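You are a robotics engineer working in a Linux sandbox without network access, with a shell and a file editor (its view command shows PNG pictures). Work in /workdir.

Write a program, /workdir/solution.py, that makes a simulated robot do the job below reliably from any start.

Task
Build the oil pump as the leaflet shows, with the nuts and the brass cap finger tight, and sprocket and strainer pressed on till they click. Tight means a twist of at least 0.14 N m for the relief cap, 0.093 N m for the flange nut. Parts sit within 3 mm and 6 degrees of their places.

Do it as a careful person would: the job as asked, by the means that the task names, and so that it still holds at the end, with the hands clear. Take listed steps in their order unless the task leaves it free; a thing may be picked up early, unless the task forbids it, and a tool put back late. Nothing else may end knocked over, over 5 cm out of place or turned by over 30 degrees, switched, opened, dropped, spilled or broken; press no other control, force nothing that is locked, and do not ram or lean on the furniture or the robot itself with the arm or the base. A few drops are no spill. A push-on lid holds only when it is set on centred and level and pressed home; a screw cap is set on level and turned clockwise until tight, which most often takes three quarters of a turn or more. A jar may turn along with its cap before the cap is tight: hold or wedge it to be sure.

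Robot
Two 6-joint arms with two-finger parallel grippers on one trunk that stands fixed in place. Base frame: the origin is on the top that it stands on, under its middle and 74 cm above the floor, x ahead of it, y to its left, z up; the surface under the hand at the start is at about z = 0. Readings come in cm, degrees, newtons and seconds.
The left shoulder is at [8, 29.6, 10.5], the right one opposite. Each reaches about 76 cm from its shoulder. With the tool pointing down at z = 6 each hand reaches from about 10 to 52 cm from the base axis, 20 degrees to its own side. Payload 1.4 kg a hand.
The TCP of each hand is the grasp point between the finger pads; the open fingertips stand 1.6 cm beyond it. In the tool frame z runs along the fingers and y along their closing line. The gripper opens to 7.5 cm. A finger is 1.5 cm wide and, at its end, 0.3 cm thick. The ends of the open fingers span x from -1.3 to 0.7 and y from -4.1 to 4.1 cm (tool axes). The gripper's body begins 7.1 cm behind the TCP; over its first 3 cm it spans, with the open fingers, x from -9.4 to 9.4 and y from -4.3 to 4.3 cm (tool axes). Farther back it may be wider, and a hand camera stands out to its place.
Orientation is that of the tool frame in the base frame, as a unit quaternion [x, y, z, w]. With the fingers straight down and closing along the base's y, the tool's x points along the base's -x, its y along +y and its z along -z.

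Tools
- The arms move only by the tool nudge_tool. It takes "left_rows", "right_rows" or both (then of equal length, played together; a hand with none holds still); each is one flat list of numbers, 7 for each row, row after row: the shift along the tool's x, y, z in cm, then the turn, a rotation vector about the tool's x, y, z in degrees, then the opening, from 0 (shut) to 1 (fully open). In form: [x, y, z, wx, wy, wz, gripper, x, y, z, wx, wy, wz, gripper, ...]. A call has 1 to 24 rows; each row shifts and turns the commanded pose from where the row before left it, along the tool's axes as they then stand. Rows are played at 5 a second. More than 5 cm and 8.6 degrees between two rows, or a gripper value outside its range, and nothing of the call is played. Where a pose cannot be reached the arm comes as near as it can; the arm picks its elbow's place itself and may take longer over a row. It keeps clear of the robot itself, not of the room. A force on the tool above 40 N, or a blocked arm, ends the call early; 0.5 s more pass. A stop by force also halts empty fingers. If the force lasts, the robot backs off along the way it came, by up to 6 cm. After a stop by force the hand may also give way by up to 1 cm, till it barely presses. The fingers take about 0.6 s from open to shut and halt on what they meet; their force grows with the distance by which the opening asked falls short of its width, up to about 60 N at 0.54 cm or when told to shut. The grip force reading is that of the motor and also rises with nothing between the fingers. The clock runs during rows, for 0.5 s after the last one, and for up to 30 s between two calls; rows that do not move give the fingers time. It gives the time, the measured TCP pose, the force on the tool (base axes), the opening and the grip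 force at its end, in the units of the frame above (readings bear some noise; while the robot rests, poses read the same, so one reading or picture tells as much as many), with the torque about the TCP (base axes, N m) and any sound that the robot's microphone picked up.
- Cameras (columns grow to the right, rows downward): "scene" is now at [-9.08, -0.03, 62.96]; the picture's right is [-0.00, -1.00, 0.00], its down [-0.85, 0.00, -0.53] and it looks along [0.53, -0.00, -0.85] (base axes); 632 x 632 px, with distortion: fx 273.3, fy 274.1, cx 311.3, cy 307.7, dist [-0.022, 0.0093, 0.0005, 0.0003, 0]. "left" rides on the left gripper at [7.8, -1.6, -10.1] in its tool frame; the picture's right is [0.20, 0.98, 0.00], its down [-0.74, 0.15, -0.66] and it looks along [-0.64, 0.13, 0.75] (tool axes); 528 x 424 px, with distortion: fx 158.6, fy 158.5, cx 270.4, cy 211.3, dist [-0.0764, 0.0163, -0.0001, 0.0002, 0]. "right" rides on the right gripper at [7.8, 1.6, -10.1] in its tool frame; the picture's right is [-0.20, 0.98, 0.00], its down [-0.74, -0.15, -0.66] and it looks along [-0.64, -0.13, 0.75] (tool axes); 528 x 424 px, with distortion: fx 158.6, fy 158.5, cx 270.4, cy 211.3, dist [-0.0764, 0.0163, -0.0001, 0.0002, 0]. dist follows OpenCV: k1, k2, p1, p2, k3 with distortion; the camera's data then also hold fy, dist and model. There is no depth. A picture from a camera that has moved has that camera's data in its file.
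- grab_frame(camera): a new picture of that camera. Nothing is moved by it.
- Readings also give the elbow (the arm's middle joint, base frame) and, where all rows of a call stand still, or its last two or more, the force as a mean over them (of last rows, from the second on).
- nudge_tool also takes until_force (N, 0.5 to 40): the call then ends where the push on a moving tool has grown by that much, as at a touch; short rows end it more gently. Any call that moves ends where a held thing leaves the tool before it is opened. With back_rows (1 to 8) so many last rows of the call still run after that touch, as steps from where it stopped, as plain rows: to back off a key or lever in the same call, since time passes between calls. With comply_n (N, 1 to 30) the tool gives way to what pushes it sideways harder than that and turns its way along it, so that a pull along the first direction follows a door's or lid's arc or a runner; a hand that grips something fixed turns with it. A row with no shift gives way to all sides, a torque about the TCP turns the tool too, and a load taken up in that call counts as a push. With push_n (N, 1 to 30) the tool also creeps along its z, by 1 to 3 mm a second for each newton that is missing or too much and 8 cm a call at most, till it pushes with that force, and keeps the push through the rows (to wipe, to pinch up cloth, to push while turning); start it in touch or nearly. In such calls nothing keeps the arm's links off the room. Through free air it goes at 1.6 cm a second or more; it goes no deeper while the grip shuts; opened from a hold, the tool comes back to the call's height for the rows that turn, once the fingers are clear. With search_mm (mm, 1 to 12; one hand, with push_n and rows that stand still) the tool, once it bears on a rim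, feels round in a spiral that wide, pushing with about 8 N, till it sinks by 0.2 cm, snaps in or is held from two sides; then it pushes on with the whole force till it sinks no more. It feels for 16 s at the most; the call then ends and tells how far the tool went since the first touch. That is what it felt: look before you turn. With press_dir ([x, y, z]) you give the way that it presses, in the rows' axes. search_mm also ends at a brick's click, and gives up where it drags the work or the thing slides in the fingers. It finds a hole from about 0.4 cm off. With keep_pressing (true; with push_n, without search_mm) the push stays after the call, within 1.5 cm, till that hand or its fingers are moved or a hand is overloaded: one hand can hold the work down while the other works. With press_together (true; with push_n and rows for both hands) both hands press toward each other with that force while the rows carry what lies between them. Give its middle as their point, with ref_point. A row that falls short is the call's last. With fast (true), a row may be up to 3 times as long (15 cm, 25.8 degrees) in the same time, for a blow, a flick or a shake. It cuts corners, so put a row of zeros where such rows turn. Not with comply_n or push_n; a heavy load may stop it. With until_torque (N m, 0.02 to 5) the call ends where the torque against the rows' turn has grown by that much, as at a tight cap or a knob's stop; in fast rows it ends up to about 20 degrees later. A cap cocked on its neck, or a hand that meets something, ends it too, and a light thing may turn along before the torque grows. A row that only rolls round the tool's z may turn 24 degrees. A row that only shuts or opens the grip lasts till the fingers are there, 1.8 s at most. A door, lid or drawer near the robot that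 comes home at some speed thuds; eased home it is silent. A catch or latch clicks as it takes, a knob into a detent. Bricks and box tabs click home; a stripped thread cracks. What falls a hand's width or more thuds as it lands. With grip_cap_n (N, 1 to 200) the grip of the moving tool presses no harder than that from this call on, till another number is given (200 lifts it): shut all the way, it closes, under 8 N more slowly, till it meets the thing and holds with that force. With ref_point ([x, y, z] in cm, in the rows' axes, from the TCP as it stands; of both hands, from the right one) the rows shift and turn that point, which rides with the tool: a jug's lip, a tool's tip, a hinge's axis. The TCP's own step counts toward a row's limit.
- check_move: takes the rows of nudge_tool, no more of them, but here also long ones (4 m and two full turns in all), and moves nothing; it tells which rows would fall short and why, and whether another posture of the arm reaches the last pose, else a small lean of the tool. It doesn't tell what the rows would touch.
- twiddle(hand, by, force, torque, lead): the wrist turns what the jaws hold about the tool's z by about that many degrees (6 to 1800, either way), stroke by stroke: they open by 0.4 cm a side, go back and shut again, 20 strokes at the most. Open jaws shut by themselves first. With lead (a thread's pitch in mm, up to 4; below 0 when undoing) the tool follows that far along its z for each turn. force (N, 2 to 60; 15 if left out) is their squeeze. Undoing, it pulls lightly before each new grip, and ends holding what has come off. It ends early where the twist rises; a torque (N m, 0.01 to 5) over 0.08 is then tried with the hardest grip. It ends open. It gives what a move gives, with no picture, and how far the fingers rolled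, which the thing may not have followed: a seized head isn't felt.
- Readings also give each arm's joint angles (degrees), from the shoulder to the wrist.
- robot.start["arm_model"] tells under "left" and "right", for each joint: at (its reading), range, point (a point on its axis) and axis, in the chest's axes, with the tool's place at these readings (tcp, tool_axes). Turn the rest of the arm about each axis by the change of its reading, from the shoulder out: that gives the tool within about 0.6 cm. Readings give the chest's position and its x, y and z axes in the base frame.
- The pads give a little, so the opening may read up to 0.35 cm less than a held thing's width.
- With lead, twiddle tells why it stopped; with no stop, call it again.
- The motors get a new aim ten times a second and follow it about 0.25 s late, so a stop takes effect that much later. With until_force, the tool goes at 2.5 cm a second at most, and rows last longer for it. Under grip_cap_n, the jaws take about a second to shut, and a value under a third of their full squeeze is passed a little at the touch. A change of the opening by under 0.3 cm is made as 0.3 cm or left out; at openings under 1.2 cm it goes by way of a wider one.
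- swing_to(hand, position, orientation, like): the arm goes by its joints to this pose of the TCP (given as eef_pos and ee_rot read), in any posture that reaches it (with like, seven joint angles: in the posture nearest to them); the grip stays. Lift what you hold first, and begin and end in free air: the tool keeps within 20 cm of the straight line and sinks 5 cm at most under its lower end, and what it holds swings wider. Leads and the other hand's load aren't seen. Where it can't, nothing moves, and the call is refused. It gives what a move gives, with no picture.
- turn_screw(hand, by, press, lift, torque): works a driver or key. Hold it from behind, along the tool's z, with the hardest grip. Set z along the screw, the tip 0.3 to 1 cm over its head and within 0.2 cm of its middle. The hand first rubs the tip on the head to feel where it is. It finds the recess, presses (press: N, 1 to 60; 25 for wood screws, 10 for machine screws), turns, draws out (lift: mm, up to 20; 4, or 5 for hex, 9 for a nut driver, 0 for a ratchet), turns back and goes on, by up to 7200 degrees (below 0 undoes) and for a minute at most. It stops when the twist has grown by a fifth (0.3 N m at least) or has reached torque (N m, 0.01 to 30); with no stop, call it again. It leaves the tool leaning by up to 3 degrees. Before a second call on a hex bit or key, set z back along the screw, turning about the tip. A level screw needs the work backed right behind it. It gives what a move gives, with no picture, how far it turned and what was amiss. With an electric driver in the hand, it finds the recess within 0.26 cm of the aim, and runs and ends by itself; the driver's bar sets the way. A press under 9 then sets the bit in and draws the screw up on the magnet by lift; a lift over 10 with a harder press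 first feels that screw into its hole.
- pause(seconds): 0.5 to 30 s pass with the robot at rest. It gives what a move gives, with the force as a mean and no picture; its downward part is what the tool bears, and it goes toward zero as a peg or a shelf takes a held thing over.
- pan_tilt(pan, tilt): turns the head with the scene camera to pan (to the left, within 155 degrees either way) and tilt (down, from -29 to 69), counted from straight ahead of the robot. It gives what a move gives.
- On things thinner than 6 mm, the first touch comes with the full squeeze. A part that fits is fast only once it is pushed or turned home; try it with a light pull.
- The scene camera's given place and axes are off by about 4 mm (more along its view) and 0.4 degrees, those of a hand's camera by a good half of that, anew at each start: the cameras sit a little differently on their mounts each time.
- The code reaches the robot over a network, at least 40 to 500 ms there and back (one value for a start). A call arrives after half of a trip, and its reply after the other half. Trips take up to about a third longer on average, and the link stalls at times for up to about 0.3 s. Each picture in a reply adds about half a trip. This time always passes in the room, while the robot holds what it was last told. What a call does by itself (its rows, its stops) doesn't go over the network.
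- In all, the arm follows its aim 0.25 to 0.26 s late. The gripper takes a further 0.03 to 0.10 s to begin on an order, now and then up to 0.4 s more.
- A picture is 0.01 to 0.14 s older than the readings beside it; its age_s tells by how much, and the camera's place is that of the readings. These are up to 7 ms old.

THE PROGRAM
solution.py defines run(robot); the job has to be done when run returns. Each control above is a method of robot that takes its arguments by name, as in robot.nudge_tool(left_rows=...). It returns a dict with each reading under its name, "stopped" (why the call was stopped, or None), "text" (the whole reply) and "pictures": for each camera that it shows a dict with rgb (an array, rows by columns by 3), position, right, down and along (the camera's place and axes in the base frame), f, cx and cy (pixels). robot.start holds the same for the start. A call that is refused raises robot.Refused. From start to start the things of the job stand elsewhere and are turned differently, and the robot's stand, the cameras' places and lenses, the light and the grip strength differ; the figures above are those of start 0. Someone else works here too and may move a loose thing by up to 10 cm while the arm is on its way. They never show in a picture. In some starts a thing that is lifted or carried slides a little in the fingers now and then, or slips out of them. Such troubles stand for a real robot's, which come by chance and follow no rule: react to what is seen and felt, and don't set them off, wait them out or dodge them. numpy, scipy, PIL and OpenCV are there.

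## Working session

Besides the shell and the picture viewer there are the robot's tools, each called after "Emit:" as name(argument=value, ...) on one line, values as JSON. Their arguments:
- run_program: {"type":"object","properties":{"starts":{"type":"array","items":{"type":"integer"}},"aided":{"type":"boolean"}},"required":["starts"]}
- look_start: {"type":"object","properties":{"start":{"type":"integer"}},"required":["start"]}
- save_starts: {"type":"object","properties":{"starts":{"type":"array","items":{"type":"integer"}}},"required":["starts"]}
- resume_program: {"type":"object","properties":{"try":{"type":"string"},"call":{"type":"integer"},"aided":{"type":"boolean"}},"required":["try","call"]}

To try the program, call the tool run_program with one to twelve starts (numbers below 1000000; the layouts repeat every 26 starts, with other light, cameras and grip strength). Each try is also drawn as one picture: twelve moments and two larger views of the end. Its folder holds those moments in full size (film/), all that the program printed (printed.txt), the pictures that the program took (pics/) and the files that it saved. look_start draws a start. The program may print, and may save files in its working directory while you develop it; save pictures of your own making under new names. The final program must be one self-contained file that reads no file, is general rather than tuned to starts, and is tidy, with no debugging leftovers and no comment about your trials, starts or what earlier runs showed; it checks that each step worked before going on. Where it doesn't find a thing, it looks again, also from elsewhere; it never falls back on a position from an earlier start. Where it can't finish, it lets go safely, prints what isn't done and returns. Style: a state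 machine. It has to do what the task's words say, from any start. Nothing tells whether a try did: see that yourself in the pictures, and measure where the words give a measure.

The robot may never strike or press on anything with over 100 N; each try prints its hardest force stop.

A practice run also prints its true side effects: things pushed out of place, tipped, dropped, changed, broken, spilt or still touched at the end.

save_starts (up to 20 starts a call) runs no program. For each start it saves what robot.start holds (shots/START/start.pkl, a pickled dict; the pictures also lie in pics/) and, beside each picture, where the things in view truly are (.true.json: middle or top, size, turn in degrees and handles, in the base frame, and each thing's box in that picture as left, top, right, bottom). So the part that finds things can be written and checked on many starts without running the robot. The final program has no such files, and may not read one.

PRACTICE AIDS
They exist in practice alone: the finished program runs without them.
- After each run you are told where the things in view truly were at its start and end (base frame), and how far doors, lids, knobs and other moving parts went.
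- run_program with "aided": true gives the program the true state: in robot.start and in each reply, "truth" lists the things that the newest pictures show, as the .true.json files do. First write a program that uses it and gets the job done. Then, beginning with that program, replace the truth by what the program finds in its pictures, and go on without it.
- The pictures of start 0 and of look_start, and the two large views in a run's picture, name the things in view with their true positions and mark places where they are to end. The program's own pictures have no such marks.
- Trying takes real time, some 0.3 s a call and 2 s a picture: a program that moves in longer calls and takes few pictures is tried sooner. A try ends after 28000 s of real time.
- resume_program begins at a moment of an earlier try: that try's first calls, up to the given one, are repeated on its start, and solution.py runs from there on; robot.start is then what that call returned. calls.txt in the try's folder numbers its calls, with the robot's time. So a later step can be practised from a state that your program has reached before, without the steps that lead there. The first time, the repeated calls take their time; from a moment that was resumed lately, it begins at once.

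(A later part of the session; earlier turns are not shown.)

```bash
cd /workdir && cat src/p7_bench.py src/p8_plan.py
```

```text
# ---------------------------------------------------------------------------
# The bench: what stands on it, and ways for the arms between those things
# ---------------------------------------------------------------------------

ROOM_ON_THE_WAY, LEAST_ROOM = 1.5, 0.6
CRUISING_HEIGHT = 6.0


class Bench:
    def __init__(self, arms):
        self.arms = arms
        self.body = None
        self.feet = [Thing(ARM_FOOT, shift(arm_root(arm.side) * (1, 1, 0)), leeway=0.5) for arm in arms]
        self.fixed = [Thing(POLE_FOOT, np.eye(4))]
        self.bounds = [Thing(POLE, np.eye(4))]
        self.loose = []
        self.setbacks = 0

    def shapes(self, *but):
        return [thing.shape for thing in self.fixed + self.loose if thing not in but]

    def in_workplace(self, points):
        return np.all(np.abs(apply(inverse(self.body.pose), points)[..., :2]) < WORKPLACE, -1)

    def room_at(self, points, *but):
        """How far some points are from the nearest thing."""
        return np.min([thing.solid.distance(apply(inverse(thing.pose), points))
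                       for thing in self.fixed + self.loose + self.feet if thing not in but], 0)

    def clearance(self, arm, joints, opening, load=None, ignore=()):
        """How near the arm comes to anything at each of some sets of motor angles, up to a few cm."""
        centres, radii = arm.balls_at(np.atleast_2d(np.nan_to_num(joints)), opening, load)
        radii = np.broadcast_to(radii, centres.shape[:-1])
        gaps = np.minimum(centres[..., 2] - radii, 3.0)
        upper_arm = unit(centres[:, 1:2] - centres[:, :1])
        from_shoulder = centres - centres[:, :1] + 8 * upper_arm
        from_itself = np.minimum(np.linalg.norm(np.cross(from_shoulder, upper_arm), axis=-1) - 4.8,
                                 np.linalg.norm(from_shoulder, axis=-1) - 7.3) - radii
        gaps[:, LINK_BALLS:] = np.minimum(gaps, from_itself)[:, LINK_BALLS:]
        for thing in self.fixed + self.loose + self.feet + self.bounds:
            near = np.linalg.norm(centres - thing.middle, axis=-1) - radii < thing.solid.radius + 3.0
            near[:, :UPPER_ARM_BALLS] &= thing not in self.feet
            if thing not in ignore and near.any():
                distance = thing.solid.distance(apply(inverse(thing.pose), centres[near]))
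                gaps[near] = np.minimum(gaps[near], distance - radii[near] - thing.leeway)
        for other in self.arms:
            if other is not arm:
                places, sizes = other.balls_at(PARKED, FULL_OPENING)
                distance, nearest = cKDTree(places).query(centres, distance_upper_bound=14)
                gaps = np.minimum(gaps, distance - np.r_[sizes, 0][nearest] - radii - 1.5)
        return np.where(np.isnan(joints).any(-1), -np.inf, gaps.min(1))

    def route(self, arm, goal):
        """Waypoints, as motor angles, for a way to the goal that passes over the parts and clear of everything."""
        ends, opening = np.array([arm.aim, goal]), arm.width if arm.load else max(arm.width, arm.opening)
        room_at_ends = self.clearance(arm, ends, opening, arm.load)
        tools = link_frames(arm.side, ends)[6]
        centres, radii = arm.balls_at(ends, opening, arm.load)
        climbs = np.maximum(CRUISING_HEIGHT - (centres[..., 2] - radii).min(1), 0)

        def is_clear(a, b, room, widening=0.1):
            path = np.linspace(a, b, int(np.abs(b - a) @ (1, 1, 1, 0.5, 0.4, 0.3) / 2.5) + 3)
            away = np.abs(path[:, None] - ends).max(-1)
            needed = np.minimum((room_at_ends - 0.15 + widening * away).min(1), room)
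            return np.all(self.clearance(arm, path, opening, arm.load) >= needed)

        @lru_cache
        def above(end, rise, room):
            """The nearest posture above an end that has room all round and a clear way to it, or else the end."""
            frame = shift(tools[end, :3, 3]) @ turn_z(arm.side * ends[end, 0])
            out, aside, lean = combinations((0, -2, -5, -9, -14, 3, 7), (0, -3, 3, -7, 7), (0, 10, -10, 20, 35))
            poses = frame @ shift(out, aside, climbs[end] + rise) @ turn_y(-lean) @ inverse(frame) @ tools[end]
            postures = joints_for(arm.side, poses[np.argsort(np.hypot(out, aside) + np.abs(lean) / 8)])
            postures = postures[ease(postures) > min(0, ease(ends[end]) - 1)]
            postures = postures[self.clearance(arm, postures, opening, arm.load) > room][:40]
            return next((joints for widening in (0.1, 0.025, 0) for joints in postures
                         if is_clear(ends[end], joints, room, widening)), ends[end])

        for room, share, rise in itertools.product((ROOM_ON_THE_WAY, LEAST_ROOM), (0, 0.3, 0.6, 1.0), (0, 3, 7, 12)):
            first, last = above(0, rise, room), above(1, rise, room)
            inner = [joints + share * np.r_[0, (DRAWN_IN - joints)[1:5], 0] for joints in (first, last)]
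            for way in ([first, np.mean(inner, 0), last], [first, *inner, last]) if share else ([first, last],):
                if all(is_clear(a, b, room) for a, b in zip(way, way[1:])):
                    return [b for a, b in zip([ends[0], *way], way) if min(length(b - a), length(b - goal)) > 0.1] + [goal]
        raise NoWay(f"the {arm.name} arm has no free way")

    def park(self, *but):
        for arm in self.arms:
            if arm not in but and not arm.is_parked:
                arm.follow(self.route(arm, PARKED))

    def travel(self, arm, goal):
        """Takes the arm to a pose, with the other one parked."""
        self.park(arm)
        joints = arm.joints_at(goal)
        if not ease(joints) > -1:
            raise Setback(f"the {arm.name} arm does not reach its goal")
        arm.follow(self.route(arm, joints), 2.5 if arm.load else ROW_SHIFT)
        if not arm.knows_aim:
            arm.renew_aim()
# ---------------------------------------------------------------------------
# Choosing a hand and a grip that serve both where a part lies and where it goes
# ---------------------------------------------------------------------------

STAND_OFF, TURNING_STAND_OFF = 3.5, 3.0
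LEAST_EASE, FOLDED = 4.0, 148.0
LOOK_AHEAD, LOOKING_HEIGHT = 14, 9.5
HANDOVER = np.array([30.0, 0.0, 0.0])
FINGERTIP = np.array([0.15, 0.0, 1.5])
SLIDING_WAY = 7.0
LIFT = shift(0, 0, 2.0)


def pad_point(depth):
    return np.array([0.1 - 0.25 * depth, 0.0, 1.05 - depth])


def backed_off(tool, distance=STAND_OFF):
    return tool @ shift(0, 0, -distance)


@lru_cache(maxsize=None)
def grips(kind):
    """The tool's poses in a part's frame that grip it, with the width and the merit of each, and whether it is sure."""
    found = []
    for hold, lean, depth in itertools.product(kind.holds, np.arange(-180, 180, 7.5), (0, 0.35, 0.8, 1.3)):
        tool = turn_y(-lean) @ POINTING_DOWN @ shift(-pad_point(depth))
        tools = shift(hold.offset, 0, hold.height) @ turn_z(np.array(hold.sides)) @ tool
        balls = np.vstack([finger_balls(hold.width + 0.2), hand_balls(0, hold.width)])
        way_in = backed_off(tools[0], np.linspace(-0.1, STAND_OFF, 8))
        if np.all(kind.solid.distance(apply(way_in, balls[:, :3])) > balls[:, 3]):
            merit = hold.merit + 1.5 * min(depth, 0.8) - abs(lean - 8) / 12
            found += [(tool, hold.width, merit, hold.merit > -1.5 and 0 <= lean <= kind.lean) for tool in tools]
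    return tuple(np.array(column) for column in zip(*found))


def comfort(arm, *tools, straight=False):
    """How well the arm takes up each of some tool poses, if need be with a straight wrist, and further ones by them."""
    joints = arm.joints_at(tools[0])
    spare = np.where(straight & (np.abs(joints[..., 4] - 90) > 25), 0, ease(joints))
    for more in tools[1:]:
        able = spare > LEAST_EASE
        spare[able] = np.minimum(spare[able], ease(arm.joints_at(more[able])) + LEAST_EASE / 2)
    merit = np.minimum(spare, 15) / 8 - np.abs(joints[..., 4] - 90) / 25 - (joints[..., 5] / 80) ** 2
    merit -= np.maximum(joints[..., 2] + joints[..., 3] / 2 - FOLDED, 0) / 8
    return np.where(spare > LEAST_EASE, merit, -np.inf)


@dataclass
class Grasp:
    arm: Arm
    tool: np.ndarray
    width: float
    opening: float
    target: np.ndarray
    merit: float


@dataclass
class Errand:
    """The poses to any of which a part is to go, the stations by it that it has to pass, and whether in a sure grip."""
    targets: np.ndarray
    stations: tuple = ()
    sure: bool = False


def free_opening(bench, arm, tool, width, thing):
    """The widest useful opening with which the hand can go in to a thing or out from it, or None."""
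    way = arm.joints_at(np.r_[backed_off(tool, np.linspace(0, STAND_OFF, 4)), [LIFT @ tool]])
    for spare in (1.8, 1.1, 0.6):
        if all(bench.clearance(arm, way, width + extra, ignore=[thing]).min() > 0.05 for extra in (spare, 0)):
            return min(width + spare, FULL_OPENING)
    return None


def choose_grasp(bench, thing, errand, arms, start=None):
    """The best grasp that does an errand with a thing, or would do it from a start; or None.

    After setbacks it is less particular about which is the best, so that it does not try the same again.
    """
    tools, widths, merits, sure = grips(thing.kind)
    tools, widths, merits = (column[sure >= errand.sure] for column in (tools, widths, merits))
    random, whim = np.random.default_rng(bench.setbacks), np.clip((bench.setbacks - 1) / 4, 0, 1)
    options = []
    for arm in arms:
        picks = (thing.pose if start is None else start) @ tools
        taking = random.normal(merits + random.normal(0, 3 * whim), whim) + comfort(arm, picks, backed_off(picks), LIFT @ picks)
        for width in np.unique(widths):
            some = np.flatnonzero(np.isfinite(taking) & (widths == width) & (picks[:, 2, 2] < -0.3))
            some = some[bench.clearance(arm, arm.joints_at(picks[some]), width + 0.6, ignore=[thing]) > 0.05]
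            places = errand.targets @ tools[some, None]
            further = [errand.targets @ station @ tools[some, None] for station in errand.stations]
            placing = comfort(arm, places, LIFT @ places, backed_off(places), *further, straight=errand.sure)
            total = taking[some, None] + 1.5 * placing
            order = np.argsort(-total, axis=None)[:np.isfinite(total).sum()]
            options += itertools.islice(
                (Grasp(arm, tools[some[g]], width, opening, errand.targets[t], total[g, t])
                 for g, t in clear_ones(bench, arm, places, order, width + 0.6, thing)
                 for opening in [free_opening(bench, arm, picks[some[g]], width, thing)]
                 if opening and all(free_opening(bench, arm, ends[g, t], width, thing) for ends in (places, *further[1:]))), 1)
    return max(options, key=lambda grasp: grasp.merit, default=None)


def clear_ones(bench, arm, tools, order, opening, thing):
    """Yields, in the given order, the indices of those tool poses at which the arm touches nothing."""
    for first in range(0, min(len(order), 6000), 150):
        index = np.unravel_index(order[first:first + 150], tools.shape[:-2])
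        clear = bench.clearance(arm, arm.joints_at(tools[index]), opening, ignore=[thing]) > 0.05
        yield from np.transpose(index)[clear]


def resting_places(bench, thing, start):
    """Yields, for one free spot on the bench after another, poses in which a thing from a start can be laid there."""
    tilt = float(tilt_of(start))
    spin = turn_y(-tilt) @ turn_z(-bearing(start[:3, 2])) @ shift(-apply(start, thing.solid.middle)) @ start
    spots = np.column_stack(combinations(np.arange(14, 55, 3.0), np.arange(-40, 57, 3.0), [0.5]))
    spots = spots[bench.in_workplace(spots) & (bench.room_at(spots, thing) > 4)]
    outline = apply(inverse(thing.pose), thing.balls()[:, :3])
    given = []
    for spot, rest in itertools.product(sorted(spots, key=lambda spot: length(spot - HANDOVER)), thing.kind.tilts):
        if rest > tilt + 10 or len(given) > 20 or any(rest == other and length(spot - near) < 8 for near, other in given):
            continue
        poses = turn_z(np.array(ALL_ROUND)) @ turn_y(rest) @ spin
        poses = shift(*spot[:2], -apply(poses[0], thing.solid.corners)[:, 2].min()) @ poses
        poses = poses[bench.room_at(apply(poses, outline), thing).min(1) > 2]
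        if len(poses) >= 4:
            given.append((spot, rest))
            yield poses


def choose_place(bench, grasp, start):
    """Where the part in the hand, which was taken from a start, can be laid on the bench."""
    arm, thing = grasp.arm, grasp.arm.load
    for poses in resting_places(bench, thing, start):
        tools = poses @ grasp.tool
        merits = comfort(arm, tools, LIFT @ tools, backed_off(tools))
        for k in np.argsort(-merits)[:np.isfinite(merits).sum()]:
            if free_opening(bench, arm, tools[k], grasp.width, thing):
                return poses[k]
    return start


def choose_relay(bench, thing, errand, arms):
    """A grasp that lays a thing elsewhere on the bench, so that a hand can do the errand from there; or None.

    Where the errand will take any grip, another lie is worth a try even if it is not that good.
    """
    if not (choose_grasp(bench, thing, Errand(thing.pose[None]), arms)
            and choose_grasp(bench, thing, errand, bench.arms, errand.targets[0])):
        return None
    fallback = None
    for poses in resting_places(bench, thing, thing.pose):
        for _ in range(8 if tilt_of(poses[0]) > 10 or thing.kind is LID else 2):
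            grasp = choose_grasp(bench, thing, Errand(poses), arms) if len(poses) else None
            if grasp is None:
                break
            if choose_grasp(bench, thing, errand, bench.arms, grasp.target):
                return grasp
            if fallback is None and length(difference(thing.pose, grasp.target) * (1, 1, 1, 0.2, 0.2, 0.2)) > 12:
                fallback = grasp
            poses = poses[np.linalg.norm(turn_of(poses @ inverse(grasp.target)), axis=1) > 20]
    return None if errand.sure else fallback


def choose_slide(bench, thing, arms):
    """A touch of the shut fingers' tips on top of a thing that slides it to where a hand can grip it; or None."""
    leans, rolls = combinations(np.arange(0, 71, 10), (0, 90, -90))
    ways = np.c_[circle(SLIDING_WAY, corners=16), np.zeros(16)]
    for way in sorted(ways, key=lambda way: length(thing.middle + way - HANDOVER)):
        slides = shift(np.linspace(0, way, 8))
        target = slides[-1] @ thing.pose
        room = bench.room_at(apply(slides, thing.balls()[:, :3]), thing).min(1)
        if room.min() < min(room[0], 1) - 0.1 or not choose_grasp(bench, thing, Errand(target[None]), bench.arms, target):
            continue
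        options = []
        for arm, hold in itertools.product(arms, thing.kind.holds):
            point = apply(thing.pose, (hold.offset, 0, hold.height))
            near = [z for x, y, z in apply(thing.pose, thing.solid.points) if math.dist((x, y), point[:2]) < 1.2]
            tools = (shift(*point[:2], max(near, default=point[2])) @ turn_z(bearing(point - arm_root(arm.side)))
                     @ turn_y(-leans) @ POINTING_DOWN @ turn_z(rolls) @ shift(-FINGERTIP))
            merits = comfort(arm, tools, LIFT @ tools, slides[-1] @ tools) - leans / 10 + hold.merit
            options += [Grasp(arm, inverse(thing.pose) @ tool, 0.0, 0.0, target, merit) for tool, merit in zip(tools, merits)
                        if np.isfinite(merit) and bench.clearance(arm, arm.joints_at(slides @ tool), 0, ignore=[thing]).min() > 0.2]
        if options:
            return max(options, key=lambda grasp: grasp.merit)
    return None


def choose_turning(bench, thing, seat):
    """A grasp for turning a part about its seat, and the headings between which the hand can turn it."""
    tools, widths, merits, _ = grips(thing.kind)
    headings = np.arange(0, 720, 5)
    options = []
    for arm, k in itertools.product(bench.arms, np.flatnonzero((tools[:, 1, 1] > 0.99) & (tools[:, 2, 2] < -0.7))):
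        places = seat @ turn_z(headings) @ tools[k]
        opening = widths[k] * 1.16 + 0.8
        free = np.isfinite(comfort(arm, places, shift(0, 0, TURNING_STAND_OFF) @ places))
        free[free] = bench.clearance(arm, arm.joints_at(places[free]), opening, ignore=[thing]) > 0.2
        for run, in ndimage.find_objects(ndimage.label(free)[0]):
            least, most = headings[run][[0, -1]]
            merit = merits[k] + min(most - least, 195) / 30 - (180 - tilt_of(tools[k])) / 10 - arm.is_parked / 2
            if most - least >= 70:
                options.append((Grasp(arm, tools[k], widths[k], opening, seat, merit), least, most))
    if not options:
        raise Setback(f"no hand has room to turn the {thing.kind.name}")
    return max(options, key=lambda option: option[0].merit)


def viewpoints(bench, point, arms, used=()):
    """Yields arms and tool poses, the best first, whose camera sees a point from other sides than the used eyes."""
    distances, turns, pitches = combinations((20, 23, 30, 40), np.arange(-75, 76, 15), np.arange(-15, 56, 5))
    probes = np.r_[np.c_[circle(2.0, *point[:2], corners=4), np.full(4, point[2])], [point + 3 * UP]]
    screens = [thing for thing in bench.fixed + bench.loose + bench.feet if 4 < length(thing.middle - point) < 35]
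    options = []
    for arm in arms:
        headings = bearing(point - arm_root(arm.side)) + turns
        cameras = shift(point) @ turn_z(headings) @ turn_y(-pitches - LOOK_AHEAD) @ shift(0, 0, distances)
        tools = cameras @ turn_y(LOOK_AHEAD) @ POINTING_DOWN @ shift(-arm.mount[:3, 3])
        merits = comfort(arm, tools) - np.abs(turns) / 30 - np.abs(pitches - 18) / 10 - distances / 3 - arm.is_parked
        for eye in used:
            merits -= np.maximum(45 - np.abs(wrap(headings - bearing(point - eye))), 0) / 8
        some = np.flatnonzero(np.isfinite(merits) & (tools[:, 2, 3] > LOOKING_HEIGHT))
        some = some[bench.clearance(arm, arm.joints_at(tools[some]), FULL_OPENING) > ROOM_ON_THE_WAY]
        for k in some[np.argsort(-merits[some])[:60]]:
            sight = probes + np.linspace(0.02, 0.7, 24)[:, None, None] * (cameras[k, :3, 3] - probes)
            hidden = sum(thing.solid.contains(apply(inverse(thing.pose), sight)).any(0) for thing in screens)
            options.append((merits[k] - 6 * np.mean(hidden > 0), arm, tools[k]))
    for _, arm, tool in sorted(options, key=lambda option: -option[0]):
        yield arm, tool
```

```bash
cd /workdir && cat dev/ev.py && cat dev/idf.py && cat dev/trace.py && cat mk.sh tr
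```

```text
"""ev.py PATTERN... : find_parts on all logged inspections against the truth."""
import sys,os; os.environ['OMP_NUM_THREADS']=os.environ['OPENBLAS_NUM_THREADS']='1'; sys.path.insert(0,'/workdir'); sys.path.insert(0,'/workdir/dev')
from idf import *
import time
cv2.setNumThreads(1)
def short(n): return n.split()[0 if 'gear' in n else -1]
def one(a):
    run,call=a;place,ls=inspections(run)[call];kinds=[k for k in KINDS if any(s.kind is k for s in STEPS[-ls[0]['todo']:])]
    vs=[view_of(run,l) for l in ls];sh=shp(ls[-1]['fixed']);t0=time.time()
    ps=fp(vs,place,kinds,sh);dt=time.time()-t0
    fx=[apply(p,s.middle) for s,p in sh if any(s is k.solid for k in KINDS)]
    tr=[t for l in ls for t in truth_at(run,l['call']) if t['name'] in [k.name for k in kinds] and not (t['centre'][2]>4 and any(length(f-t['centre'])<2 for f in fx))]
    tr=[t for i,t in enumerate(tr) if not any(u['name']==t['name'] and length(np.subtract(u['centre'],t['centre']))<.5 for u in tr[:i])]
    ok=lambda p,t: p.kind.name==t['name'] and length(p.middle-t['centre'])<2.2 and (abs(tilt_of(p.pose)-t['tilt'])<25 or 'spring' in t['name']) and (p.kind is not LID or abs(wrap(bearing(p.pose[:3,0])-t['yaw']))<15)
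    def ag(p):
        o=[]
        for v in vs:
            s=v.covered_by([p.shape]);b=blind_spots(v,sh,.3);o.append(f'{np.mean((v.foreground>=0)[s&~b]):.2f}/{np.mean(b[s]):.1f}')
        return ' '.join(o)
    near=[t for t in tr if length((t['centre']-place)[:2])<3.5]
    miss=[f"MISS {short(t['name'])}{np.round(t['centre'][:2]).astype(int)}t{t['tilt']}" for t in near if not any(ok(p,t) for p in ps)]
    false=[f"FALSE {short(p.kind.name)}{p.middle[:2].round().astype(int)}t{tilt_of(p.pose):.0f}s{p.support:.2f} {ag(p)}" for p in ps if not any(ok(p,t) for t in tr)]
    return run,call,len(vs),len(near),miss,false,dt,[(short(p.kind.name)+' '+(ag(p) if p.support<.47 else ''),round(p.support,2),p.support>.47) for p in ps if any(ok(p,t) for t in tr)]
if __name__=='__main__':
    from multiprocessing import Pool
    jobs=[]
    if sys.argv[1]=='bad': jobs=pickle.load(open('tmp/bad.pkl','rb'))
    for pat in sys.argv[1:]:
        for d in sorted(glob.glob(f'runs/{pat}*/looks.pkl')):
            run=d.split('/')[1];seen=[]
            for c,(p,ls) in inspections(run).items():
                if ls and not any(length(ls[0]['pose'][:3,3]-e)<1.5 for e in seen): jobs.append((run,c));seen.append(ls[0]['pose'][:3,3])
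    R=Pool(2).map(one,jobs,4);last=None
    for run,call,nv,n,m,f,dt,g in R:
        if m or f: print(('\n'+run+':') if run!=last else '',f'{call}/{nv}',*m,*f,end=';');last=run
    print('\n',len(R),'inspections',sum(r[3] for r in R),'near',sum(len(r[4]) for r in R),'missed',sum(len(r[5]) for r in R),'false',round(sum(r[6] for r in R)),'s')
    print('uncertain',sorted((g[1],g[0]) for r in R for g in r[7] if not g[2]))
    if sys.argv[1]!='bad': pickle.dump([r[:2] for r in R if r[4] or r[5]],open('tmp/bad.pkl','wb'))
import sys,re; sys.path.insert(0,'/workdir')
import lib
from lib import *
@lru_cache(None)
def inspections(run):
    out={};prev=0
    for m in re.finditer(r'\[(\d+) \d+\]   inspect \[(.*?), (.*?)\] (left|right)',open(f'/workdir/runs/{run}/trace.txt').read()):
        c=int(m[1]);out[c]=np.array([float(m[2]),float(m[3]),1.2]),[l for l in looks(run) if prev<l['call']<=c and l['by'][-1]=='inspect'];prev=c
    return out
def fp(vs,place,kinds,sh):
    F=[]
    for k in range(len(vs)):
        ps=find_parts((vs[k:]+vs[:k])[:2] if k<2 and len(vs)<3 else vs[k:]+vs[:k],place,kinds,sh);F+=[ps]*bool(ps)
        if ps and ps[0].certain: break
    return F[-1] if F else []
def case(run,call,r=6):
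    place,ls=inspections(run)[call];kinds=[k for k in KINDS if any(s.kind is k for s in STEPS[-ls[0]['todo']:])]
    vs=[view_of(run,l) for l in ls]; DBG.clear(); sh=shp(ls[-1]['fixed'])
    ps=fp(vs,place,kinds,sh)
    print(run,call,[round(length(v.eye-place)) for v in vs],[(p.kind.name,p.middle.round(1),round(p.support,2)) for p in ps]); print('   ',sorted([d for d in DBG if d],key=lambda d:-d[-1])[:3])
    ims=[around(v,place,r,260,[p.shape for p in ps],sh) for v in (vs[0],vs[-1])]
    v=vs[0];old=v.rgb;m=blind_spots(v,sh,.3);v.rgb=(np.array([(150,150,150),(220,180,0),(255,0,0),(0,90,0)],np.uint8)[v.foreground]//(1+2*m[...,None])).astype(np.uint8);ims.append(around(v,place,r,260));v.rgb=old
    return ims
if __name__=='__main__':
    a=sys.argv[1:];ims=[]
    for x in a:
        if '_' in x: run=x
        else: ims+=case(run,int(x))
    save('/workdir/tmp/v.png',grid(ims,6))
import pickle as _pickle, time as _time, traceback as _tb
np.set_printoptions(suppress=True, linewidth=200)
_TR = open('trace.txt', 'w')
def _f(x):
    if isinstance(x, (np.ndarray, float, np.floating)): return np.round(np.asarray(x, float), 2).tolist()
    return x
def P(*a): print(f'[{len(REC.log)-1} {REC.t:.0f}]', *map(_f, a), flush=True, file=_TR)
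class Recorder:
    def __init__(s, robot):
        s.r = robot; s.start = robot.start; s.Refused = robot.Refused; s.log = []; s.t = 0; s.truth = []; globals()['REC'] = s; s.keep('start', {}, robot.start)
    def keep(s, name, kw, o):
        pics = {c: {k: v for k, v in p.items() if k != 'rgb'} for c, p in (o.get('pictures') or {}).items()}
        s.log.append((name, kw, {k: v for k, v in o.items() if k != 'pictures'}, pics))
        s.t = o.get('t', s.t)
        if 'truth' in o: s.truth = o['truth']
        if o.get('heard'): P('HEARD', o['heard'])
        if o.get('stopped') and 'torque grew' not in o['stopped']: P('STOP', o['stopped'][:110])
        for k in o:
            if 'out of reach' in k: P('SHORT', k[:5], o[k], o[k.split()[0]+'_joint angles'])
        return o
    def __getattr__(s, name):
        def call(**kw):
            try: o = getattr(s.r, name)(**kw)
            except s.Refused as e:
                s.log.append((name, kw, {'refused': str(e)}, {})); P('REFUSED', name, str(e)[:150]); raise
            return s.keep(name, kw, o)
        return call
def _wrap(cls, name, after=None, before=None):
    old = getattr(cls, name)
    def new(*a, **k):
        pre = before(*a, **k) if before else None
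        r = old(*a, **k)
        if after: after(r, pre, *a, **k)
        return r
    setattr(cls, name, new)
def _tru(kind, near):
    ts = [t for t in REC.truth if t['name'] == kind.name]
    if not ts: return ''
    t = min(ts, key=lambda t: length(np.subtract(t['centre'], near))); return ('T', t['centre'], t['yaw'], t['tilt'])
def _state(name):
    old = getattr(Job, name)
    def new(j):
        P('==', name.upper(), j.step.kind.name if j.to_do else '')
        try: r = old(j)
        except Exception as e:
            P('!! SETBACK', type(e).__name__, str(e)[:150], [f'{x.name}:{x.lineno}' for x in _tb.extract_tb(e.__traceback__) if x.name != 'new'][1:]); raise
        if name == 'inspect':
            g = j.grasp; P('  grasp', g.arm.name, 'lean', float(180-tilt_of(g.tool)), 'w', g.width, g.opening, 'merit', g.merit, 'q', g.arm.joints_at(j.thing.pose @ g.tool).round(), g.arm.joints_at(g.target @ g.tool).round(), 'to', g.target[:3, 3])
        if name == 'get_ready': P('  body', j.bench.body.pose[:2, 3], bearing(j.bench.body.pose[:3, 0]), [a.errors[:11].round(1).tolist() for a in j.bench.arms])
        return r
    setattr(Job, name, new)
for _s in State:
    if _s is not State.DONE: _state(_s.name.lower())
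_FITS = []
_fit0 = fit
def fit(*a, **k):
    r = _fit0(*a, **k); _FITS.append(round(r.support, 2)); return r
def _F(arm): return np.r_[arm.readings[arm.name+'_contact_force'], arm.readings[arm.name+'_ft_torque'][2]]
_mark = lambda *a, **k: len(_FITS)
_wrap(Lookout, 'inspect', lambda r, _, s, p, arms, k: P('  inspect', p[:2].round(), r[0] and r[0].name, [(t.kind.name, _f(t.middle), round(float(tilt_of(t.pose))), round(t.support, 2)) for t in r[1]]))
_wrap(Arm, 'take_bearings', lambda r, pre, a, *x: (not r or length(difference(pre[0], a.pose)[:3]) > .15) and P('   bearings', r, _FITS[pre[1]:], difference(pre[0], a.pose)), lambda a, *x: (a.pose, _mark()))
_wrap(Fitter, 'take', lambda r, pre, s, t, g: P('  took', _FITS[pre:], g.arm.width, 'slip', (t.pose @ g.tool)[:3, 3]), _mark)
_wrap(Fitter, 'look_at_load', lambda r, pre, s, a, v: P('   inhand', _FITS[pre[1]:], a.width, straying(shift(pad_point(.25)), a.load.pose @ inverse(pre[0]) @ shift(pad_point(.25)))), lambda s, a, v: (a.load.pose, _mark()))
_wrap(Fitter, 'lower', lambda r, pre, s, a, p, *x: P('   lowered', pre, '->', difference(p, a.load_pose), _F(a)), lambda s, a, p, *x: difference(p, a.load_pose)[:3])
_wrap(Fitter, 'seen_height', lambda r, _, s, a: P('   height', r, a.load_pose[2, 3], _tru(a.load.kind, a.pose[:3, 3])))
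_wrap(Arm, 'bear_down', lambda r, _, a, p, F: P('    bear', F, a.load_pose[2, 3] if a.load else a.pose[2, 3], _F(a)))
_wrap(Fitter, 'see_seated', lambda r, pre, s, a, t, *x: P('   seated', _FITS[pre:][-4:], r and (r.count, _f(r.pose[2, 3]), _f(straying(t.pose, r.pose))), _tru(t.kind, t.middle)), _mark)
_wrap(Fitter, 'start_thread', lambda r, pre, s, a: P('   thread', r, [(l[2][a.name+'_eef_pos'][2], l[2][a.name+'_contact_force'][2]) for l in REC.log[pre:]]), lambda *a: len(REC.log))
_wrap(Fitter, 'slide', lambda r, pre, s, t, g: P('   slid', pre, t.middle, _tru(t.kind, t.middle)), lambda s, t, g: t.middle)
_mv0 = Arm.move
def _mv(a, *p, **k):
    if 'until_torque' not in k: return _mv0(a, *p, **k)
    w, f0, T, st = a.width, _F(a)[3], a.pose, 'STOP'
    try: _mv0(a, *p, **k); st = ''
    finally: P('   stroke', 'fast' if 'fast' in k else 'slow', st, round(difference(T, a.pose)[5]), 'w', w, a.width, 'tq', f0, _F(a), difference(a.goal, a.pose)[:3])
Arm.move = _mv
LOOKS = []
def _sn(solid): return next(k for k, v in globals().items() if v is solid)
def _note(v, _, a):
    b = JOB.bench; fr = [f.name for f in _tb.extract_stack() if f.name not in ('new', '_note', 'look')][-2:]
    LOOKS.append(dict(call=len(REC.log)-1, pic=sum(bool(l[3]) for l in REC.log)-1, arm=a.name, width=a.width, mount=a.mount, pose=v.pose, by=fr, todo=len(JOB.to_do), joints=a.joints,
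        fixed=[(_sn(t.solid), t.pose) for t in b.fixed+b.feet], loose=[(_sn(t.solid), t.pose) for t in b.loose], load=a.load and (_sn(a.load.solid), a.load.pose)))
_wrap(Arm, 'look', _note)
_wrap(Arm, 'take_bearings', lambda r, _, a, v, *x: LOOKS[-1].update(pose=v.pose, bearings=r))
def run(robot):
    robot = Recorder(robot); t0 = _time.time()
    try:
        globals()['JOB'] = Job(robot); JOB.run()
    except Exception: P(_tb.format_exc()); raise
    finally:
        _pickle.dump(robot.log, open('log.pkl', 'wb')); _pickle.dump(LOOKS, open('looks.pkl', 'wb')); P('END', _time.time()-t0, _time.process_time())
#!/bin/bash
# mk.sh extra-files... : builds solution.py from src/p*.py plus dev files
cd /workdir
python3 - "$@" <<'P'
import sys,glob
s='\n\n\n'.join(open(f).read().strip('\n') for f in sorted(glob.glob('src/p[0-9]*.py'))+sys.argv[1:])+'\n'
open('solution.py','w').write(s); compile(s,'solution.py','exec'); print(s.count('\n'),'lines')
P
#!/bin/bash
# tr RUN FROM TO [exclude-regex]
awk -F'[][ ]' -v a=$2 -v b=$3 '$2>=a && $2<=b' /workdir/runs/$1/trace.txt | grep -Ev "${4:-^$}|== (SEARCH|INSPECT|RECOVER)|(left|right) \[\]$" | sed -E 's/\.0([], ])/\1/g; s/, /,/g; s/ +/ /g; s/^\[([0-9]+) [0-9]+\]/\1/; s/(shaft gear|relief |flange |pump |drive |oil )//g; s/SETBACK Setback//; s/([[,( -])0\./\1./g'"; s/'//g" | cut -c1-${W:-170}
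```

```bash
cd /workdir && cat src/p6_arm.py
```

```text
# ---------------------------------------------------------------------------
# An arm. Its readings come from its motors, so it learns how far the hand lies
# off them from the pictures that its camera takes of the pump body.
# ---------------------------------------------------------------------------

class Setback(Exception):
    """A step did not work out."""


class NoWay(Setback):
    """An arm cannot get to where it should go."""


class Tightened(Setback):
    """A turning hand was stopped by the twist that it met."""


ROW_SHIFT, ROW_TURN, ROWS_IN_CALL = 4.0, 8.0, 24
HAND_MIDDLE = (-4.4, 0.0, -11.0)
SAG = np.array([0, 0.011, 0, 0.038, 0.06, 0])
SLACK = np.array([0.12, 0, 0, 0, 0.03, 0.065])
JOINT_STIFFNESS = np.radians([80, 80, 80, 10, 10, 10])
# The errors: of the six joints' zeros, of the root's place and tilt, and of the hand in the present posture.
ZEROS, ROOT, POSTURE = slice(0, 6), slice(6, 11), slice(11, 17)
ERROR_MEAN = np.r_[np.zeros(6), 0, 0, -0.35, 0, -0.8, np.zeros(6)]
ERROR_SPREAD = np.r_[1.2, 0.6, 0.9, 2.0, 1.8, 2.6, 1.0, 0.6, 0.2, 0.25, 0.3, 0.05, 0.05, 0.05, 0.2, 0.2, 0.2]


class Arm:
    def __init__(self, robot, readings, name):
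        self.robot, self.readings, self.name, self.side = robot, readings, name, SIDE[name]
        self.mount = camera_mount(self.side)
        self.errors, self.doubt = ERROR_MEAN.copy(), covariance(ERROR_SPREAD)
        self.slack = np.zeros(6)
        self.aim = self.joints
        self.opening = FULL_OPENING
        self.load = None
        self.heard_click = False
        self.knows_aim = True

    @property
    def joints(self):
        tool = shift(self.readings[self.name + "_eef_pos"])
        tool[:3, :3] = Rotation.from_quat(self.readings[self.name + "_ee_rot"]).as_matrix()
        solved = joints_for(self.side, tool)
        read = np.delete(self.readings[self.name + "_joint angles"], 2)
        return solved if np.abs(solved - read).max() < 3 else read

    @property
    def width(self):
        return self.readings[self.name + "_grip_width"]

    @property
    def pose(self):
        return self.pose_at(self.joints + self.slack)

    @property
    def goal(self):
        return self.pose_at(self.aim + self.slack)

    @property
    def load_pose(self):
        return self.pose @ self.load.pose

    @property
    def is_parked(self):
        return length(self.aim - PARKED) < 1

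    def _frames(self, errors):
        root = errors[ROOT]
        return (shift(root[:3]) @ turn_about(arm_root(self.side), (*root[3:], 0)),
                shift(errors[POSTURE][:3]) @ turn(errors[POSTURE][3:]))

    def _sag(self, joints):
        return -SAG * joint_motions(self.side, joints, HAND_MIDDLE)[..., 2]

    def pose_at(self, joints, errors=None):
        """Where the tool truly is at these motor angles."""
        errors = self.errors if errors is None else errors
        root, hand = self._frames(errors)
        return root @ link_frames(self.side, joints + errors[ZEROS] + self._sag(joints))[6] @ hand

    def joints_at(self, pose):
        """The motor angles that truly bring the tool to a pose, or to each of many."""
        root, hand = self._frames(self.errors)
        joints = joints_for(self.side, inverse(root) @ pose @ inverse(hand)) - self.errors[ZEROS]
        return joints - self._sag(joints)

    def balls_at(self, joints, opening, load=None):
        carried = np.zeros((0, 4)) if load is None else load.balls()
        centres, radii = arm_balls(self.side, joints + self.errors[ZEROS] + self._sag(joints), opening, carried)
        return apply(self._frames(self.errors)[0], centres), radii

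    def follow(self, waypoints, pace=ROW_SHIFT, **options):
        """Moves through motor angles, by at most pace cm a row."""
        path = [self.aim]
        for waypoint in np.clip(waypoints, JOINT_LEAST, JOINT_MOST):
            if np.isnan(waypoint).any():
                raise Setback(f"the {self.name} arm is too short")
            poses = link_frames(self.side, np.linspace(path[-1], waypoint, 9))[6]
            steps = inverse(poses[:-1]) @ poses[1:]
            size = max(np.linalg.norm(steps[:, :3, 3], axis=1).max() / pace,
                       np.linalg.norm(turn_of(steps), axis=1).max() / (ROW_TURN * (3 if "fast" in options else 1)))
            path.extend(np.linspace(path[-1], waypoint, int(8 * size) + 2)[1:])
        for first in range(0, len(path) - 1, ROWS_IN_CALL):
            self._play(np.array(path[first:first + ROWS_IN_CALL + 1]), options)

    def _play(self, path, options):
        poses = link_frames(self.side, path)[6]
        steps = inverse(poses[:-1]) @ poses[1:]
        rows = np.c_[steps[:, :3, 3], turn_of(steps), np.full(len(steps), self.opening / FULL_OPENING)]
        before = self.joints
        reply = self.robot.nudge_tool(**{self.name + "_rows": rows.ravel().tolist()}, **options)
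        self.readings.update(reply)
        after = self.joints
        passed = np.where(np.abs(path[1:] - path[-1]) > 0.6, path[1:], after)
        for change in np.diff(np.vstack([before, passed, after]), axis=0):
            self.slack = np.clip(self.slack - change, -SLACK, SLACK)
        self._forget_posture(np.abs(after - before).sum())
        self.heard_click |= any(sound in str(reply.get("heard")) for sound in ("snap", "click"))
        fell_short = "out of reach" in reply["text"]
        self.knows_aim &= not fell_short
        self.aim = after if reply["stopped"] or fell_short else path[-1]
        if "torque grew" in str(reply["stopped"]):
            raise Tightened
        if reply["stopped"] or fell_short:
            raise Setback(f"the {self.name} arm: {reply['stopped'] or 'a move fell short'}")

    def renew_aim(self):
        """Gives the motors a known aim again after a move that fell short."""
        tool = link_frames(self.side, self.aim)[6]
        self.knows_aim = True
        self.readings.update(self.robot.swing_to(
            hand=self.name, position=tool[:3, 3].tolist(), orientation=Rotation.from_matrix(tool[:3, :3]).as_quat().tolist(),
            like=list(self.readings[self.name + "_joint angles"])))

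    def _forget_posture(self, travel):
        kept = np.ones(len(self.errors))
        kept[POSTURE] = math.exp(-0.1 - travel / 60)
        self.errors = self.errors * kept
        self.doubt = self.doubt * np.outer(kept, kept) + covariance(ERROR_SPREAD * np.sqrt(1 - kept ** 2))

    def move(self, *poses, pace=ROW_SHIFT, **options):
        """Moves the tool's goal through poses along straight lines."""
        line = [self.goal]
        for pose in poses:
            start, step = line[-1], difference(line[-1], pose)
            number = int(max(length(step[:3]) / pace, length(step[3:]) / (3 * ROW_TURN)) * 1.03) + 1
            line += [moved(start, step * (k + 1) / number) for k in range(number)]
        self.follow(self.joints_at(np.array(line[1:])) - self.slack, pace, **options)

    def settle(self, pose, within=0.05, tries=5, point=(0, 0, 0)):
        """Corrects for the joints' friction till a point of the tool is where the pose puts it."""
        for _ in range(tries):
            miss = apply(pose, point) - apply(self.pose, point)
            if length(miss * (1, 1, 0.5)) < within and length(difference(self.pose, pose)[3:]) < 1.0:
                return
            wanted = self.joints_at(pose)
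            needed = wanted - self.joints - self.slack
            wanted += np.where(np.abs(needed) > 0.04, np.sign(needed) * SLACK, -self.slack)
            lag = self.aim - self.joints
            self.follow([wanted + np.clip(np.where((lag * needed < 0) & (np.abs(needed) > 0.1), 0, lag), -2, 2)])

    def bear_down(self, point, force):
        """Aims the motors so that a point of the tool, which rests on something, presses straight down."""
        joints = self.joints
        torques = -force * joint_motions(self.side, joints, point)[:, 2] / 100
        self.follow([joints + torques / JOINT_STIFFNESS], 0.6)

    def relax(self):
        self.follow([self.joints])

    def set_opening(self, opening, **options):
        self.opening = float(np.clip(opening, 0, FULL_OPENING))
        self.follow([self.aim], **options)

    def _picture(self):
        view = View(self.robot.grab_frame(camera=self.name)["pictures"][self.name])
        view.pose = self.mount
        view.usable[int(view.centre[1] + 0.3 * view.focal[1]):] = 0
        return view

    def look(self):
        """A picture from the hand's camera, with the hand's own parts left out."""
        view = self._picture()
        for layer, _ in fingers(round(self.width, 1)).layers:
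            corners = np.vstack(layer.rings())
            if layer.low == FINGER[0][0]:
                corners = np.r_[corners, corners - (0, 0, 1.7)]
            cv2.fillConvexPoly(view.usable, cv2.convexHull(np.round(view.project(corners)).astype(np.int32)), 0)
        view.usable = cv2.erode(view.usable, np.ones((3, 3), np.uint8))
        view.pose = self.pose @ self.mount
        return view

    def find_camera(self):
        """Finds how the camera sits on the hand from pictures of the fingers."""
        views, shapes = [], []
        for opening in (FULL_OPENING, 1.2, 3.4):
            self.set_opening(opening)
            views.append(self._picture())
            shapes.append(fingers(round(self.width, 2)))
        found = fit(shapes, np.eye(4), views, (0.17, 0.17, 0.17, 0.12, 0.12, 0.12), shift(views[0].eye),
                    reaches=(6, 5, 3, 2, 1.5, 1.5))
        if found.support > 0.4:
            self.mount = inverse(found.pose) @ self.mount

    def _slopes(self, frame):
        """How a thing would seem to stray, along and about a frame's axes, with each of the errors."""
        joints, tool = self.joints + self.slack, self.pose
        return np.column_stack([straying(frame, tool @ inverse(self.pose_at(joints, self.errors + 0.01 * nudge)) @ frame)
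                                for nudge in np.eye(len(self.errors))]) / 0.01

    def doubt_about(self, frame):
        """The covariance with which a thing in a frame may seem to stray, for all that the arm knows."""
        slopes = self._slopes(frame)
        return slopes @ self.doubt @ slopes.T

    def take_bearings(self, view, body, others=()):
        """Learns from where the pump body shows in a fresh view, and corrects the view's pose."""
        tool, slopes = self.pose, self._slopes(body)
        doubt = slopes @ self.doubt @ slopes.T
        found = fit(BODY, body, [view], doubt, body, others)
        if found.support < 0.62 or np.trace(doubt[:3, :3]) > 0.1:
            found = max(found, best_fit(BODY, [body], view, doubt, body, others), key=lambda one: one.support)
        if found.support < 0.5 or found.count < 80:
            return False
        gain = self.doubt @ slopes.T @ np.linalg.inv(doubt)
        self.errors = self.errors + gain @ straying(body, found.pose)
        self.doubt = self.doubt - gain @ (doubt - found.doubt) @ gain.T
        self.errors += gain @ (straying(body, found.pose) - straying(body, tool @ inverse(self.pose) @ body))
        view.pose = self.pose @ self.mount
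        return True
```

```bash
cd /workdir && time python3 dev/idf.py 020_start52 365 020_start59 50 020_start76 50 019_start13 46 019_start2 167 020_start77 193 2>&1 | cut -c1-260
```

```text
020_start52 365 [20] [('short shaft gear', array([14. , 24.7,  2.4]), 0.69)]
    [('long shaft gear', 0, 0.75, [0.69], 382, 12.7), ('short shaft gear', 0, 0.75, [0.68], 349, 11.4), ('short shaft gear', 49, 0.68, [0.42], 264, 2.2)]
020_start59 50 [20] [('short shaft gear', array([ 53.2, -18.4,   2.1]), 0.53)]
    [('short shaft gear', 49, 0.87, [0.54], 349, 9.3), ('short shaft gear', 90, 0.88, [0.66], 218, 9.1), ('short shaft gear', 90, 0.87, [0.56], 271, 8.1)]
020_start76 50 [20, 19] [('drive sprocket', array([50. , -7.7,  0.7]), 0.68)]
    [('drive sprocket', 0, 0.6, [0.76, 0.0], 8, 0.2), ('short shaft gear', 90, 0.73, [0.38, 0.09], 255, -0.0), ('relief piston', 90, 0.66, [0.3], 67, -0.0)]
019_start13 46 [20, 20] [('long shaft gear', array([15. , 38.9,  3.7]), 0.71)]
    [('short shaft gear', 0, 0.84, [0.66, 0.75], 584, 25.1), ('short shaft gear', 0, 0.77, [0.76, 0.66], 584, 21.2), ('long shaft gear', 0, 0.74, [0.76, 0.63], 601, 19.3)]
019_start2 167 [21, 21] [('short shaft gear', array([22.1,  0.3,  2. ]), 0.8)]
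    [('short shaft gear', 49, 0.88, [0.8, 0.79], 559, 32.3), ('short shaft gear', 49, 0.86, [0.81, 0.79], 566, 31.3), ('short shaft gear', 49, 0.82, [0.8, 0.79], 559, 28.2)]
020_start77 193 [23, 23] [('pump cover', array([76.8, 13.2,  1.1]), 0.39)]
    [('pump cover', 0, 0.86, [0.69, 0.09], 694, 8.8), ('pump cover', 0, 0.89, [0.56, 0.14], 706, 5.6), ('oil strainer', 88, 0.64, [0.3], 124, -0.0)]
real	0m51.018s
user	0m50.138s
sys	0m0.596s
```

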